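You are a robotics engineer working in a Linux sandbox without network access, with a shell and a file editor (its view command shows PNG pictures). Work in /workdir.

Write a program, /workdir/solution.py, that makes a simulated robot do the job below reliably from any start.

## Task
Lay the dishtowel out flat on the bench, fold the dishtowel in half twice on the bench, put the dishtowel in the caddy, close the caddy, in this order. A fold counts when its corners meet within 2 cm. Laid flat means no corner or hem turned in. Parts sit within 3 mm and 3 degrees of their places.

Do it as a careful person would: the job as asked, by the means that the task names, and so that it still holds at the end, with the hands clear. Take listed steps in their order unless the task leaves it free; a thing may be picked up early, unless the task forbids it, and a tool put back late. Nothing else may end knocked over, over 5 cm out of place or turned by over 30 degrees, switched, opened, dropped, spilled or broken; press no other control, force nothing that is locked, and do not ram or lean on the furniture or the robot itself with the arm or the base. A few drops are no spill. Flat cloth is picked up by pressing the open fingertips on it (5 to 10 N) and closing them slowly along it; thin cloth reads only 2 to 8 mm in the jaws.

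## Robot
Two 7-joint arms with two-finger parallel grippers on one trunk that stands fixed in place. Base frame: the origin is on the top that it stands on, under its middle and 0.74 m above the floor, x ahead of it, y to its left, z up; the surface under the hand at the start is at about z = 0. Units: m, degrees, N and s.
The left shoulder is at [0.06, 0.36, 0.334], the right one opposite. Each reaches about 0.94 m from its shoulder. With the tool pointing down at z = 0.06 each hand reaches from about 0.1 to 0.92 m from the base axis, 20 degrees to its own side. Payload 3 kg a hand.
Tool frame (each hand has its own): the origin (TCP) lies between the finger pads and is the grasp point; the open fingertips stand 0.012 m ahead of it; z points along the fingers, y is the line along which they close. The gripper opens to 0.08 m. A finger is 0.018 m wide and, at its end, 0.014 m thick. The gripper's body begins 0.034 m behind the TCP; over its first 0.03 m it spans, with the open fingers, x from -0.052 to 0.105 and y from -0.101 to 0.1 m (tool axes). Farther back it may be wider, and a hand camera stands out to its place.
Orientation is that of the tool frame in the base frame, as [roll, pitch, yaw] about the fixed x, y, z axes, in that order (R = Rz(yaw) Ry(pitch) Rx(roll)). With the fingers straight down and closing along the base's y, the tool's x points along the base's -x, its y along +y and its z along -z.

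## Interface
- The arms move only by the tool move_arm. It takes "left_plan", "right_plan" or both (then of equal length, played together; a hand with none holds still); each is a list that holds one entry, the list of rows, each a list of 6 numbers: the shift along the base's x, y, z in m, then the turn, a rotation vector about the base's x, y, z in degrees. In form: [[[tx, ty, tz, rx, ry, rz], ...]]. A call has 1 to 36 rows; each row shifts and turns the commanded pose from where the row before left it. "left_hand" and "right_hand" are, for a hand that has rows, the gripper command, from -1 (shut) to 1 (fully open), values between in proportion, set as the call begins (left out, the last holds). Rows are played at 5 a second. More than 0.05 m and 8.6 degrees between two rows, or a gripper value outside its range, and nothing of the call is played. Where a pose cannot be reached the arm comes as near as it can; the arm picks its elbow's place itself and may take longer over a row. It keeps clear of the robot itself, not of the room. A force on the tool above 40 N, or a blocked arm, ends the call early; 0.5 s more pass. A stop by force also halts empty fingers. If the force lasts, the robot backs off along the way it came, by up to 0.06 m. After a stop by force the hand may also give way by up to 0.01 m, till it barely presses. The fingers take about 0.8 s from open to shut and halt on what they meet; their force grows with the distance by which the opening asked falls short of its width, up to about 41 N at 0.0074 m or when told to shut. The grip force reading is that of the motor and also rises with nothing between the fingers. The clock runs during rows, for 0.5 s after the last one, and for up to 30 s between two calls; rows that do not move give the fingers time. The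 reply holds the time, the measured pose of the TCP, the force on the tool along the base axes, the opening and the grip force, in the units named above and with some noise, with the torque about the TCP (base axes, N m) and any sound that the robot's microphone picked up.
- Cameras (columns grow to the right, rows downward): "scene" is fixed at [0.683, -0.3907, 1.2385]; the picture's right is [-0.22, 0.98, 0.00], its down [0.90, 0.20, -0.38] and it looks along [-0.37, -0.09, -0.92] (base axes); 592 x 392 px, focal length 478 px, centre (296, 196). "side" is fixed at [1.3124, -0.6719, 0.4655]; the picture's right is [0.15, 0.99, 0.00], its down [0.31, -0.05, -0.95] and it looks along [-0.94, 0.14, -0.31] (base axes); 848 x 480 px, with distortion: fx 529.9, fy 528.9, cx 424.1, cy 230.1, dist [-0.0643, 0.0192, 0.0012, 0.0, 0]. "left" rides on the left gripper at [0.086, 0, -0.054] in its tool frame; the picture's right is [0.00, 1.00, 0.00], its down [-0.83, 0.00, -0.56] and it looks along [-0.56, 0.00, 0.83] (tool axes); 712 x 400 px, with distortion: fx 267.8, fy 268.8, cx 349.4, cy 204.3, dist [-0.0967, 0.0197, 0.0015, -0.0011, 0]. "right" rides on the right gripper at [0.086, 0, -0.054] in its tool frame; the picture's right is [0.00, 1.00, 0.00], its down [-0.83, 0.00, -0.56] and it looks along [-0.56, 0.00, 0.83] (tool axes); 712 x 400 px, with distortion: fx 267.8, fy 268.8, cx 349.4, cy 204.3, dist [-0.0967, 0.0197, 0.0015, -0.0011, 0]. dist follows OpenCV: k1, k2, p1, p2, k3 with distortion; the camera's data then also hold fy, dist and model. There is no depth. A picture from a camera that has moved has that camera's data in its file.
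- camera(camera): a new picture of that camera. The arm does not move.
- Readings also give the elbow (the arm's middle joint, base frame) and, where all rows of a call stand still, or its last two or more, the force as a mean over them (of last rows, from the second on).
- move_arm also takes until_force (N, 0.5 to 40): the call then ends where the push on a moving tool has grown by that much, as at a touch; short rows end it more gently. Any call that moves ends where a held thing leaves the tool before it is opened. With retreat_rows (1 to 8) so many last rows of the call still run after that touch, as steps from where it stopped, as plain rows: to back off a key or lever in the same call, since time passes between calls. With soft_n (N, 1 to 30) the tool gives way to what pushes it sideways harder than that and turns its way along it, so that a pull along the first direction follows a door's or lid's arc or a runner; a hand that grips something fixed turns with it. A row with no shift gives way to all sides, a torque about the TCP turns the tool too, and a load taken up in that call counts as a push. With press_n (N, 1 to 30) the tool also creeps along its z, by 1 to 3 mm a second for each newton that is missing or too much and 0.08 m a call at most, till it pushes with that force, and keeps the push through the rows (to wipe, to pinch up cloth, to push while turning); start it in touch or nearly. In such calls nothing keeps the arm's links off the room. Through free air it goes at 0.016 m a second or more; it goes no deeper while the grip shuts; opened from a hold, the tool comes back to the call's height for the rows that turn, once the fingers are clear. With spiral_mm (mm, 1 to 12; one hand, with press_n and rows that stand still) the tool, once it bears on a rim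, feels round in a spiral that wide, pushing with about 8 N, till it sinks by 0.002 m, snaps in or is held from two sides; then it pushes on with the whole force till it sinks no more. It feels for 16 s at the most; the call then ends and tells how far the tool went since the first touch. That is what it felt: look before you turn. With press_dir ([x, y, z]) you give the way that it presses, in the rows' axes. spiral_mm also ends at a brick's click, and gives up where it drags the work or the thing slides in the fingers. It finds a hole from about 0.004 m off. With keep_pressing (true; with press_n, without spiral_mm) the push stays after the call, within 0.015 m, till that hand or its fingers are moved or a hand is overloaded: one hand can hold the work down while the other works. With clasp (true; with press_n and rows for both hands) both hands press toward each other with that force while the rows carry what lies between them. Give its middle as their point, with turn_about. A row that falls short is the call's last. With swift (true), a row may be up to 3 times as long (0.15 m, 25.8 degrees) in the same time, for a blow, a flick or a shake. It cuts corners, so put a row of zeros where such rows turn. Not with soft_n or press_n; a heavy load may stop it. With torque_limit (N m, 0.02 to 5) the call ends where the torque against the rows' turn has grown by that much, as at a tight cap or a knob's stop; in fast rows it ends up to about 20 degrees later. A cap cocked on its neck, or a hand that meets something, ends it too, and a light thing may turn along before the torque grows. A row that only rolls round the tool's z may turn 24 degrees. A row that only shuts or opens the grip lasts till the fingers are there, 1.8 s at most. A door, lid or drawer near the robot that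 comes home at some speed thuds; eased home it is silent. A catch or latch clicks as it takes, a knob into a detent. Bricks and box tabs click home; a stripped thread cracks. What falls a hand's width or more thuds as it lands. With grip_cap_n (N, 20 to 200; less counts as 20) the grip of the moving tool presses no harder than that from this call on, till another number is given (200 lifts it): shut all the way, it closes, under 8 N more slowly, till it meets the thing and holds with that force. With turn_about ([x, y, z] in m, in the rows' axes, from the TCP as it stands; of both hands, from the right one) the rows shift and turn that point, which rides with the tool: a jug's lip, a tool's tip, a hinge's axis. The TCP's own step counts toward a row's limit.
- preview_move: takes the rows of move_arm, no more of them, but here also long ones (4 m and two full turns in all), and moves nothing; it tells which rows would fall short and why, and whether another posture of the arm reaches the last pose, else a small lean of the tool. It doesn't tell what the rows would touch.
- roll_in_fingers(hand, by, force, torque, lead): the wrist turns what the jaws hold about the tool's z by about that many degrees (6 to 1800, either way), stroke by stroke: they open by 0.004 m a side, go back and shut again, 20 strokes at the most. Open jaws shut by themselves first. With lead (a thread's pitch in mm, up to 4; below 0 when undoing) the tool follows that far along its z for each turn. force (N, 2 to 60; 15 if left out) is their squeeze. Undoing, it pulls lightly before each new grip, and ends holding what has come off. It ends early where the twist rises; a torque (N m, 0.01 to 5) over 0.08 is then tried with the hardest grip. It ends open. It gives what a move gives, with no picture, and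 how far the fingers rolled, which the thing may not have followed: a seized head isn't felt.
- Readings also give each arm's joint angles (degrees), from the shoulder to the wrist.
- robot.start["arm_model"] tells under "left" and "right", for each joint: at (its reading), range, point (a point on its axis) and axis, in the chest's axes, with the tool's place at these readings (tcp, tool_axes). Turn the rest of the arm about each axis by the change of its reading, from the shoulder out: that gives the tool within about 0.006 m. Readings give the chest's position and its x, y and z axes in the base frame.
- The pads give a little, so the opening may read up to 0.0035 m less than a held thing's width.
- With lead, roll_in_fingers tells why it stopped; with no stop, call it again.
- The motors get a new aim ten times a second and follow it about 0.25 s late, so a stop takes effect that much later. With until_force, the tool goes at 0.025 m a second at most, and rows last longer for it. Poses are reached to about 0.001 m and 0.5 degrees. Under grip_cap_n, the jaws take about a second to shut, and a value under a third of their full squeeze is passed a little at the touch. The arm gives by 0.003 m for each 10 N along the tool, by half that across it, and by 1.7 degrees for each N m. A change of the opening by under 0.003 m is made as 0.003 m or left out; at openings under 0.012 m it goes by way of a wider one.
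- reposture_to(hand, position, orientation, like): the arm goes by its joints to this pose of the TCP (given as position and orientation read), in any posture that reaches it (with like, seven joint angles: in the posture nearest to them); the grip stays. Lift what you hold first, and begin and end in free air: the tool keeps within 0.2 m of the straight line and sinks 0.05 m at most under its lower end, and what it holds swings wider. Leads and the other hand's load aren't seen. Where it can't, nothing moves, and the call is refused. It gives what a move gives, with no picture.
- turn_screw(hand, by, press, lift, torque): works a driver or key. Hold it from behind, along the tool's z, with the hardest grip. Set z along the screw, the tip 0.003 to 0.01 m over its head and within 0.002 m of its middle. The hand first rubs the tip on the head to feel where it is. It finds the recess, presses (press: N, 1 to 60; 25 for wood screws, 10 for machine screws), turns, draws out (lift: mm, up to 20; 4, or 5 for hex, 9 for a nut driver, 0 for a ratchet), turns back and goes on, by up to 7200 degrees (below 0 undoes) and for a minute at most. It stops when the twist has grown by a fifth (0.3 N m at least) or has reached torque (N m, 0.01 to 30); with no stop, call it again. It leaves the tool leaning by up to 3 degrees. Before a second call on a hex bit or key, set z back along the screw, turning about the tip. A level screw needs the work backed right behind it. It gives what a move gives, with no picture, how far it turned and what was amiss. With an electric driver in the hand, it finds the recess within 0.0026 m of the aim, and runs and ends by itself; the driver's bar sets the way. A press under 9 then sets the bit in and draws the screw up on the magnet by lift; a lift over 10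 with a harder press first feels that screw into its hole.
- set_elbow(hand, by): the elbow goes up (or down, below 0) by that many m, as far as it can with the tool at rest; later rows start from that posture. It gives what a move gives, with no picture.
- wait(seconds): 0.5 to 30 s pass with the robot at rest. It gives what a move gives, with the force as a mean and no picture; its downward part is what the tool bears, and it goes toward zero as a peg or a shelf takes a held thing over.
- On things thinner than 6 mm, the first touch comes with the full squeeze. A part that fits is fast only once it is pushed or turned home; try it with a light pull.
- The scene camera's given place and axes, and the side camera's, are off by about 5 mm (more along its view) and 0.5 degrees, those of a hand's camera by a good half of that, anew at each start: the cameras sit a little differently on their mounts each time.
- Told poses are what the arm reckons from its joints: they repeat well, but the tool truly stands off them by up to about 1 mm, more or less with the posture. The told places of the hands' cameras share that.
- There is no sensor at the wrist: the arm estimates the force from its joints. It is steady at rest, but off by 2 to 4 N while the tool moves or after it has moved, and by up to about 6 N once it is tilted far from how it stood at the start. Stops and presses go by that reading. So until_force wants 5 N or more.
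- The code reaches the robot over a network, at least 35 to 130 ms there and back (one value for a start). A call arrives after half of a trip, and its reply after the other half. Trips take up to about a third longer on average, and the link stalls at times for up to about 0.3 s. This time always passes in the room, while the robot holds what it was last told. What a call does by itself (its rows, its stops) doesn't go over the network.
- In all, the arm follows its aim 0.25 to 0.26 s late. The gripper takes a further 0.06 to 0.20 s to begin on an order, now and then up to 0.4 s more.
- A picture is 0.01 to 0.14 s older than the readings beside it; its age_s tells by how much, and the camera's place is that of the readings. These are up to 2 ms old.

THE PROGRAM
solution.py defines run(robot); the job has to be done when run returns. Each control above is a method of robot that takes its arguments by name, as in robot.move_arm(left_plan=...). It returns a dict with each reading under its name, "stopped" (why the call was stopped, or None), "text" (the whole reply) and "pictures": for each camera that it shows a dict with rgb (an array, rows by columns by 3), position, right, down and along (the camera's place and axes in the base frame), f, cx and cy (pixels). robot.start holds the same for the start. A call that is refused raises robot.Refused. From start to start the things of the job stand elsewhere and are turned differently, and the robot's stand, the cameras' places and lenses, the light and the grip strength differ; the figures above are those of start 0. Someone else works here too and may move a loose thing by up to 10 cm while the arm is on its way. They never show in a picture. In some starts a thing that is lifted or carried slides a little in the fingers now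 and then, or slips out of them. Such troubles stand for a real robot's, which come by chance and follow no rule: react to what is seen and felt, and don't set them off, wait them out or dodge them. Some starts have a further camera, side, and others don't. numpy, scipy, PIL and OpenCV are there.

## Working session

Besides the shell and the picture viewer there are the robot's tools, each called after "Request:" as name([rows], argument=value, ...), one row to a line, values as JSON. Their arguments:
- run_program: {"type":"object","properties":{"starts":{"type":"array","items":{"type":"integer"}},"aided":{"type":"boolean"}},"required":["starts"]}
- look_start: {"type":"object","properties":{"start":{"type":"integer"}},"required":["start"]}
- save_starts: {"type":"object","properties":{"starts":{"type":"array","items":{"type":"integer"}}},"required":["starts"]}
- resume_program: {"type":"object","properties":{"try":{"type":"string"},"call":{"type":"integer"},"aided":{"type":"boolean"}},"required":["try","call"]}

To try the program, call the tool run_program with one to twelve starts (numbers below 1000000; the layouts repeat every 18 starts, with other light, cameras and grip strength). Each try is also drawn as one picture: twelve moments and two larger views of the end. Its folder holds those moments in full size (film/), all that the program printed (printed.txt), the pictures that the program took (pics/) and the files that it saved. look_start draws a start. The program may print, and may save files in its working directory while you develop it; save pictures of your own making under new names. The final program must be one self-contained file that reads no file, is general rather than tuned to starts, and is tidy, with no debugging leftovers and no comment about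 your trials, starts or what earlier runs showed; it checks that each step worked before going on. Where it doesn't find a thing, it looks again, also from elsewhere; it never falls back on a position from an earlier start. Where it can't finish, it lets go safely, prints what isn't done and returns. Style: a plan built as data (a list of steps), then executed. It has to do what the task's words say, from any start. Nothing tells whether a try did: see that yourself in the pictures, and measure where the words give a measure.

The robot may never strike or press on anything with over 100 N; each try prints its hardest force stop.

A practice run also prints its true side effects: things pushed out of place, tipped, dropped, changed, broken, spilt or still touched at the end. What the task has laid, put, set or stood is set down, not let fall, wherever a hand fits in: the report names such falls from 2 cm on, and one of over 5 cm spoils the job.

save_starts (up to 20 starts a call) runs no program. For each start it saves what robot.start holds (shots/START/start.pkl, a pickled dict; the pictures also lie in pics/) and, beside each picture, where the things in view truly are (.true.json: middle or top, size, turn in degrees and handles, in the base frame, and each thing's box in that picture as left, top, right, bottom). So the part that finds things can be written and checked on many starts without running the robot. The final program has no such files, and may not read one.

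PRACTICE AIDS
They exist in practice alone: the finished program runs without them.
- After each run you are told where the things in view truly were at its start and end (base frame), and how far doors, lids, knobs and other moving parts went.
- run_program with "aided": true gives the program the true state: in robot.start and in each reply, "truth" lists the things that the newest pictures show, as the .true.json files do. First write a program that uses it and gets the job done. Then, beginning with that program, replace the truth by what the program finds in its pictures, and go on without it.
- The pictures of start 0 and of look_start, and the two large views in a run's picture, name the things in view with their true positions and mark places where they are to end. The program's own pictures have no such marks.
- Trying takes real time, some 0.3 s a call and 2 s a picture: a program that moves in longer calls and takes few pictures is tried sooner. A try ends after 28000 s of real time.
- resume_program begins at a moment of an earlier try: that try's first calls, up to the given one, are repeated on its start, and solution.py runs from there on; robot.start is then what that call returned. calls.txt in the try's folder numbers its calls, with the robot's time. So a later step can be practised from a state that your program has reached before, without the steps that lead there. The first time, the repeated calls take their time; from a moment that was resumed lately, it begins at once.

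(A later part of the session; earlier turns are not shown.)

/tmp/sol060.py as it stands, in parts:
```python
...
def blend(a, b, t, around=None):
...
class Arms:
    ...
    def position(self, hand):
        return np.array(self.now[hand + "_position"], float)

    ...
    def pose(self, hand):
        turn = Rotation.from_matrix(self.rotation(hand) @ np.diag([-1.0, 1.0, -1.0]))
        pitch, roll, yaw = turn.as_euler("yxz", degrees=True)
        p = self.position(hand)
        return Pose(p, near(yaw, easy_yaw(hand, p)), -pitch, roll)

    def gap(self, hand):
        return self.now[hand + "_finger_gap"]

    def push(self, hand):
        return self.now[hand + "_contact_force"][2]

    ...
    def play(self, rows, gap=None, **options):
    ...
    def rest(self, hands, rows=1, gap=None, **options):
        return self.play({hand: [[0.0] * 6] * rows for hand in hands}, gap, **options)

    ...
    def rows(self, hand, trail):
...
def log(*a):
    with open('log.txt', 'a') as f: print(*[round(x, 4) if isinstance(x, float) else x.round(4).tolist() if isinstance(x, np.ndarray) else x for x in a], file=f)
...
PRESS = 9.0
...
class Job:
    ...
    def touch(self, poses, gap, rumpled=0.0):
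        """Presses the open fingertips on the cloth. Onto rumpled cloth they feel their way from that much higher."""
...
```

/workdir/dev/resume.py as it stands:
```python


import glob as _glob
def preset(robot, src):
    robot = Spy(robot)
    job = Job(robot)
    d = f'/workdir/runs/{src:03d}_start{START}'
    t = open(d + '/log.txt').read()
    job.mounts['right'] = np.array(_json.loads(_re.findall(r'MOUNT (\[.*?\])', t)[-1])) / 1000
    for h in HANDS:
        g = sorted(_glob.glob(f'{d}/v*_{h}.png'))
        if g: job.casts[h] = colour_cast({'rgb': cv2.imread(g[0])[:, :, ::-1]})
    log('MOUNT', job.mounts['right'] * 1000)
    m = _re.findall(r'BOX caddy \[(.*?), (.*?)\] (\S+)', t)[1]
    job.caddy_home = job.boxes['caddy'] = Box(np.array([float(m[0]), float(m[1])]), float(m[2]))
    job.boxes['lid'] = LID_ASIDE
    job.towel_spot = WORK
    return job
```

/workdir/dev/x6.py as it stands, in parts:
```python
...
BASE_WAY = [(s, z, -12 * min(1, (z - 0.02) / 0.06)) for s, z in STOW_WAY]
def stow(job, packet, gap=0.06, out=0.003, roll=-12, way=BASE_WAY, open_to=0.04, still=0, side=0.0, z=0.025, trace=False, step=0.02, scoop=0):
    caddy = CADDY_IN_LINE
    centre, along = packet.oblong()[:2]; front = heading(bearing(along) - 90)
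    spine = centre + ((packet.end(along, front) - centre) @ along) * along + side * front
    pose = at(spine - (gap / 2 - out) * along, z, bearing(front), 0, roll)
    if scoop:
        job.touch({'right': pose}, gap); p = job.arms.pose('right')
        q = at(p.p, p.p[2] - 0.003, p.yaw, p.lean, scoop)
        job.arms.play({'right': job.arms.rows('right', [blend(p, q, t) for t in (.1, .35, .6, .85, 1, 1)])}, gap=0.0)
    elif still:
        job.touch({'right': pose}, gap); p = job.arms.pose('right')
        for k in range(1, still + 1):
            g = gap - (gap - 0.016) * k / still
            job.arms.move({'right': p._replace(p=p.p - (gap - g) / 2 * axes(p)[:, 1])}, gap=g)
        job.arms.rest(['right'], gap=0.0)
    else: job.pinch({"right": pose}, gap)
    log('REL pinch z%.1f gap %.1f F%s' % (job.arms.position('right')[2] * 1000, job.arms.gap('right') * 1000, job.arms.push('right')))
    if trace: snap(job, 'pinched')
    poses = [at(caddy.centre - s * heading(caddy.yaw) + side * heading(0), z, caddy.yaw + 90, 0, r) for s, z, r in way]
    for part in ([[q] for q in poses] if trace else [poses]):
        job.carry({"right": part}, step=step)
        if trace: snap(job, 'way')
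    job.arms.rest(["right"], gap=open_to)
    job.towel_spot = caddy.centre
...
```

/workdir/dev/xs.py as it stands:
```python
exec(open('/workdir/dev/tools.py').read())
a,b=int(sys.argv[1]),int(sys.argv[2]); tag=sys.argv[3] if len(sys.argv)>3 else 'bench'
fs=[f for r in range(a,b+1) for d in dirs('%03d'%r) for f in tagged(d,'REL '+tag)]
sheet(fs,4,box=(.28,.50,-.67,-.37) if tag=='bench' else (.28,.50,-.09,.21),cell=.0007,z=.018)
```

Request:
resume_program(try="060_start144", call=152, aided=true)

```text
start 144: the program ran to its end; ended at 377 s after 28 calls; force stops 0; side effects: none; picture: runs/082_start144/film.png
truly, at the start (base frame, m): dishtowel middle [0.088, -0.811, 0.018], its own corners [[0.085, -0.896, 0.003], [0.211, -0.769, 0.003], [0.028, -0.698, 0.003], [-0.042, -0.906, 0.004]], 32% lying open; bench top [0.152, -0.335, 0.0], turned 90.0 degrees; towel box top [0.342, -0.04, 0.004], turned 90.0 degrees; caddy lid middle [0.385, -0.894, 0.018], turned 159.0 degrees; caddy middle [0.342, -0.04, 0.028], turned 90.0 degrees
truly, at the end (base frame, m): dishtowel middle [0.394, 0.075, 0.016], its own corners [[0.465, -0.028, 0.02], [0.468, -0.025, 0.015], [0.469, -0.021, 0.007], [0.465, -0.016, 0.029]], 26% lying open; bench top [0.152, -0.335, 0.0], turned 90.0 degrees; towel box top [0.389, 0.059, 0.004], turned 0.0 degrees; caddy lid middle [0.385, -0.894, 0.018], turned 159.0 degrees; caddy middle [0.389, 0.059, 0.028], turned 0.0 degrees
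```

```bash
cd /workdir; NOSTRIP=strip ./rl 77 82 | cut -c1-90
```

```text
077_start142 {away:((0.03,0.042,0),(0.055,0.05,0)),lat:-0.003}{way:[(-0.35,0.05,-6),(-0.23
    bench (456,-619,3) (5,-4,6) (0,-12,4) (-4,-5,17) S=12 top36
    pinch z21.4 gap 15.0 F9.7
    caddy (455,-12,7) (3,4,5) (-1,-2,7) (1,8,17) S=10 top46
078_start144 {away:((0.03,0.042,0),(0.055,0.05,0)),lat:-0.003}{way:[(-0.35,0.05,-6),(-0.23
    bench (460,-625,3) (3,-2,7) (3,-8,13) (-3,1,24) S=11 top30
    pinch z20.7 gap 11.8 F9.0
    caddy (458,-30,9) (2,20,6) (1,17,13) (0,28,21) S=28 top38
079_start142 {away:((0.03,0.042,0),(0.055,0.05,0)),lat:-0.003,over:0.009}{way:[(-0.35,0.05
    bench (455,-619,3) (5,-4,5) (1,-10,7) (-1,-1,18) S=10 top37
    pinch z21.8 gap 13.8 F6.2
    caddy (451,-46,7) (1,13,7) (-6,9,9) (-3,21,18) S=21 top39
080_start144 {away:((0.03,0.042,0),(0.055,0.05,0)),lat:-0.003,over:0.009}{way:[(-0.35,0.05
    bench (460,-625,3) (3,-2,7) (3,-7,13) (-3,2,24) S=11 top30
    pinch z21.1 gap 16.7 F8.1
    caddy (455,-20,7) (0,-1,8) (1,-1,14) (2,13,23) S=14 top43
081_start142 {away:((0.03,0.042,0),(0.055,0.05,0)),lat:-0.003,over:0.011}{way:[(-0.35,0.05
    bench (455,-619,3) (5,-4,5) (1,-11,6) (-2,-3,17) S=11 top37
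    pinch z24.8 gap 13.4 F4.2
    caddy (445,-53,7) (18,38,5) (15,34,10) (16,47,18) S=50 top44
082_start144 {away:((0.03,0.042,0),(0.055,0.05,0)),lat:-0.003,over:0.011}{way:[(-0.35,0.05
    bench (461,-626,3) (2,-2,7) (2,-8,13) (-4,1,24) S=11 top30
    pinch z21.1 gap 9.5 F10.2
    caddy (469,-21,7) (-1,-4,8) (-4,-7,13) (-4,5,22) S=12 top38
```

```bash
cd /workdir && python3 - <<'E'
s=open('dev/x6.py').read()
s=s.replace("scoop=0):","scoop=0, stages=()):")
s=s.replace("    if scoop:\n","""    if stages:
        job.touch({'right': pose}, gap)
        for g, r in stages:
            job.arms.rest(['right'], gap=g); p = job.arms.pose('right')
            job.arms.play({'right': job.arms.rows('right', [blend(p, p._replace(roll=r), t) for t in (.33, .66, 1, 1, 1)])}, press_n=PRESS, press_dir=[0, 0, -1])
            log('REL stage z%.1f gap %.1f F%s' % (job.arms.position('right')[2] * 1000, job.arms.gap('right') * 1000, job.arms.push('right')))
        job.arms.rest(['right'], gap=0.0)
    elif scoop:
""")
open('dev/x6.py','w').write(s)
E
cat > dev/v.py <<'E'
LOW = ((.03, .042, 0), (.055, .05, 0))
F2 = dict(away=LOW, lat=-.003)
FAR = [(-0.35, 0.05, -6), (-0.23, 0.105, -12), (-0.09, 0.105, -12), (-0.01, 0.09, -12), (0.055, 0.07, -6), (0.09, 0.05, 0), (0.091, 0.04, 0), (0.08, 0.034, 0)]
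A = ((.038, -19),); B = ((.038, -12),)
V = {83: (F2, dict(way=FAR, out=.003, stages=A, gap=.05, roll=-14)), 84: (F2, dict(way=FAR, out=.007, stages=A)),
     85: (F2, dict(way=FAR, out=.005, stages=A)), 86: (F2, dict(way=FAR, out=.007, stages=B)),
     87: (F2, dict(way=FAR, out=.007, stages=B, gap=.065)), 88: (F2, dict(way=FAR, out=.011, stages=A, gap=.065))}
E
./build "dev/resume.py dev/x6.py dev/v.py"
```

```text
 1300  7736 66873 solution.py
```

Request:
resume_program(try="060_start142", call=137, aided=true)

```text
start 142: the program ran to its end; ended at 322 s after 29 calls; force stops 0; side effects: none; picture: runs/083_start142/film.png
truly, at the start (base frame, m): dishtowel middle [0.065, -0.84, 0.019], its own corners [[0.097, -0.911, 0.003], [0.153, -0.746, 0.003], [-0.04, -0.764, 0.003], [-0.018, -0.975, 0.004]], 31% lying open; bench top [0.152, -0.335, 0.0], turned 90.0 degrees; towel box top [0.342, -0.04, 0.004], turned 90.0 degrees; caddy lid middle [0.361, -0.727, 0.018], turned 7.0 degrees; caddy middle [0.342, -0.04, 0.028], turned 90.0 degrees
truly, at the end (base frame, m): dishtowel middle [0.393, 0.072, 0.016], its own corners [[0.463, -0.019, 0.025], [0.46, -0.031, 0.007], [0.467, -0.026, 0.014], [0.462, -0.031, 0.015]], 25% lying open; bench top [0.152, -0.335, 0.0], turned 90.0 degrees; towel box top [0.391, 0.06, 0.004], turned 0.0 degrees; caddy lid middle [0.4, -0.81, 0.018], turned 90.0 degrees; caddy middle [0.391, 0.06, 0.028], turned 0.0 degrees
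```

Request:
resume_program(try="060_start144", call=152, aided=true)

```text
start 144: the program ran to its end; ended at 379 s after 30 calls; force stops 0; side effects: none; picture: runs/084_start144/film.png
truly, at the start (base frame, m): dishtowel middle [0.088, -0.811, 0.018], its own corners [[0.085, -0.896, 0.003], [0.211, -0.769, 0.003], [0.028, -0.698, 0.003], [-0.042, -0.906, 0.004]], 32% lying open; bench top [0.152, -0.335, 0.0], turned 90.0 degrees; towel box top [0.342, -0.04, 0.004], turned 90.0 degrees; caddy lid middle [0.385, -0.894, 0.018], turned 159.0 degrees; caddy middle [0.342, -0.04, 0.028], turned 90.0 degrees
truly, at the end (base frame, m): dishtowel middle [0.392, 0.094, 0.019], its own corners [[0.46, -0.01, 0.021], [0.46, -0.006, 0.014], [0.46, -0.005, 0.007], [0.46, -0.001, 0.03]], 24% lying open; bench top [0.152, -0.335, 0.0], turned 90.0 degrees; towel box top [0.389, 0.059, 0.004], turned 0.0 degrees; caddy lid middle [0.385, -0.894, 0.018], turned 159.0 degrees; caddy middle [0.389, 0.059, 0.028], turned 0.0 degrees
```

Request:
resume_program(try="060_start142", call=137, aided=true)

```text
start 142: the program ran to its end; ended at 324 s after 29 calls; force stops 0; side effects: none; picture: runs/085_start142/film.png
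truly, at the start (base frame, m): dishtowel middle [0.065, -0.84, 0.019], its own corners [[0.097, -0.911, 0.003], [0.153, -0.746, 0.003], [-0.04, -0.764, 0.003], [-0.018, -0.975, 0.004]], 31% lying open; bench top [0.152, -0.335, 0.0], turned 90.0 degrees; towel box top [0.342, -0.04, 0.004], turned 90.0 degrees; caddy lid middle [0.361, -0.727, 0.018], turned 7.0 degrees; caddy middle [0.342, -0.04, 0.028], turned 90.0 degrees
truly, at the end (base frame, m): dishtowel middle [0.39, 0.092, 0.018], its own corners [[0.453, -0.006, 0.024], [0.455, -0.004, 0.007], [0.459, -0.004, 0.013], [0.452, -0.015, 0.01]], 25% lying open; bench top [0.152, -0.335, 0.0], turned 90.0 degrees; towel box top [0.391, 0.06, 0.004], turned 0.0 degrees; caddy lid middle [0.4, -0.81, 0.018], turned 90.0 degrees; caddy middle [0.391, 0.06, 0.028], turned 0.0 degrees
```

Request:
resume_program(try="060_start144", call=152, aided=true)

```text
start 144: the program ran to its end; ended at 380 s after 30 calls; force stops 0; side effects: none; picture: runs/086_start144/film.png
truly, at the start (base frame, m): dishtowel middle [0.088, -0.811, 0.018], its own corners [[0.085, -0.896, 0.003], [0.211, -0.769, 0.003], [0.028, -0.698, 0.003], [-0.042, -0.906, 0.004]], 32% lying open; bench top [0.152, -0.335, 0.0], turned 90.0 degrees; towel box top [0.342, -0.04, 0.004], turned 90.0 degrees; caddy lid middle [0.385, -0.894, 0.018], turned 159.0 degrees; caddy middle [0.342, -0.04, 0.028], turned 90.0 degrees
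truly, at the end (base frame, m): dishtowel middle [0.391, 0.092, 0.018], its own corners [[0.462, -0.012, 0.021], [0.462, -0.007, 0.014], [0.463, -0.004, 0.007], [0.462, -0.002, 0.029]], 24% lying open; bench top [0.152, -0.335, 0.0], turned 90.0 degrees; towel box top [0.389, 0.059, 0.004], turned 0.0 degrees; caddy lid middle [0.385, -0.894, 0.018], turned 159.0 degrees; caddy middle [0.389, 0.059, 0.028], turned 0.0 degrees
```

Request:
resume_program(try="060_start142", call=137, aided=true)

```text
start 142: the program ran to its end; ended at 326 s after 30 calls; force stops 0; side effects: none; picture: runs/087_start142/film.png
truly, at the start (base frame, m): dishtowel middle [0.065, -0.84, 0.019], its own corners [[0.097, -0.911, 0.003], [0.153, -0.746, 0.003], [-0.04, -0.764, 0.003], [-0.018, -0.975, 0.004]], 31% lying open; bench top [0.152, -0.335, 0.0], turned 90.0 degrees; towel box top [0.342, -0.04, 0.004], turned 90.0 degrees; caddy lid middle [0.361, -0.727, 0.018], turned 7.0 degrees; caddy middle [0.342, -0.04, 0.028], turned 90.0 degrees
truly, at the end (base frame, m): dishtowel middle [0.389, 0.092, 0.018], its own corners [[0.453, -0.005, 0.024], [0.454, -0.007, 0.007], [0.458, -0.006, 0.012], [0.454, -0.013, 0.014]], 25% lying open; bench top [0.152, -0.335, 0.0], turned 90.0 degrees; towel box top [0.391, 0.06, 0.004], turned 0.0 degrees; caddy lid middle [0.4, -0.81, 0.018], turned 90.0 degrees; caddy middle [0.391, 0.06, 0.028], turned 0.0 degrees
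```

Request:
resume_program(try="060_start144", call=152, aided=true)

```text
start 144: the program ran to its end; ended at 379 s after 30 calls; force stops 0; side effects: none; picture: runs/088_start144/film.png
truly, at the start (base frame, m): dishtowel middle [0.088, -0.811, 0.018], its own corners [[0.085, -0.896, 0.003], [0.211, -0.769, 0.003], [0.028, -0.698, 0.003], [-0.042, -0.906, 0.004]], 32% lying open; bench top [0.152, -0.335, 0.0], turned 90.0 degrees; towel box top [0.342, -0.04, 0.004], turned 90.0 degrees; caddy lid middle [0.385, -0.894, 0.018], turned 159.0 degrees; caddy middle [0.342, -0.04, 0.028], turned 90.0 degrees
truly, at the end (base frame, m): dishtowel middle [0.393, 0.094, 0.019], its own corners [[0.462, -0.009, 0.021], [0.461, -0.005, 0.013], [0.461, -0.004, 0.007], [0.462, -0.001, 0.03]], 23% lying open; bench top [0.152, -0.335, 0.0], turned 90.0 degrees; towel box top [0.389, 0.059, 0.004], turned 0.0 degrees; caddy lid middle [0.385, -0.894, 0.018], turned 159.0 degrees; caddy middle [0.389, 0.059, 0.028], turned 0.0 degrees
```

```bash
cd /workdir; NOSTRIP=strip ./rl 83 88 | cut -c1-90
```

```text
083_start142 {away:((0.03,0.042,0),(0.055,0.05,0)),lat:-0.003}{way:[(-0.35,0.05,-6),(-0.23
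    bench (456,-619,3) (5,-4,6) (0,-12,4) (-4,-5,17) S=12 top36
    stage z22.2 gap 38.1 F2.4
    pinch z22.7 gap 13.8 F1.7
    caddy (460,-31,7) (7,5,7) (2,0,8) (3,12,18) S=12 top38
084_start144 {away:((0.03,0.042,0),(0.055,0.05,0)),lat:-0.003}{way:[(-0.35,0.05,-6),(-0.23
    bench (460,-625,3) (3,-2,7) (3,-8,13) (-3,1,24) S=11 top30
    stage z21.9 gap 37.0 F9.8
    pinch z20.5 gap 13.5 F3.1
    caddy (460,-5,7) (0,-1,7) (0,-5,14) (0,4,23) S=9 top55
085_start142 {away:((0.03,0.042,0),(0.055,0.05,0)),lat:-0.003}{way:[(-0.35,0.05,-6),(-0.23
    bench (456,-619,3) (5,-4,6) (0,-12,4) (-4,-5,17) S=12 top36
    stage z22.2 gap 37.8 F8.1
    pinch z21.1 gap 14.1 F6.2
    caddy (455,-4,7) (4,0,6) (-3,-11,3) (-2,-2,17) S=13 top49
086_start144 {away:((0.03,0.042,0),(0.055,0.05,0)),lat:-0.003}{way:[(-0.35,0.05,-6),(-0.23
    bench (460,-627,3) (3,-2,7) (3,-8,13) (1,3,23) S=11 top31
    stage z19.0 gap 36.7 F8.4
    pinch z20.3 gap 13.9 F10.8
    caddy (463,-4,7) (-1,-3,7) (-1,-8,14) (-1,2,22) S=10 top51
087_start142 {away:((0.03,0.042,0),(0.055,0.05,0)),lat:-0.003}{way:[(-0.35,0.05,-6),(-0.23
    bench (456,-620,3) (5,-4,5) (0,-12,4) (-4,-4,17) S=12 top37
    stage z19.2 gap 38.4 F9.0
    pinch z20.2 gap 16.0 F13.7
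    caddy (454,-7,7) (4,1,5) (0,-6,7) (-1,2,17) S=8 top47
088_start144 {away:((0.03,0.042,0),(0.055,0.05,0)),lat:-0.003}{way:[(-0.35,0.05,-6),(-0.23
    bench (460,-627,3) (3,-2,7) (3,-8,13) (1,3,23) S=11 top31
    stage z22.3 gap 37.8 F12.2
    pinch z20.6 gap 14.6 F2.6
    caddy (461,-4,7) (0,-1,6) (1,-5,14) (1,3,23) S=8 top55
```

```bash
cd /workdir && python3 dev/xs.py 81 88 caddy
```

```text
(no output)
```

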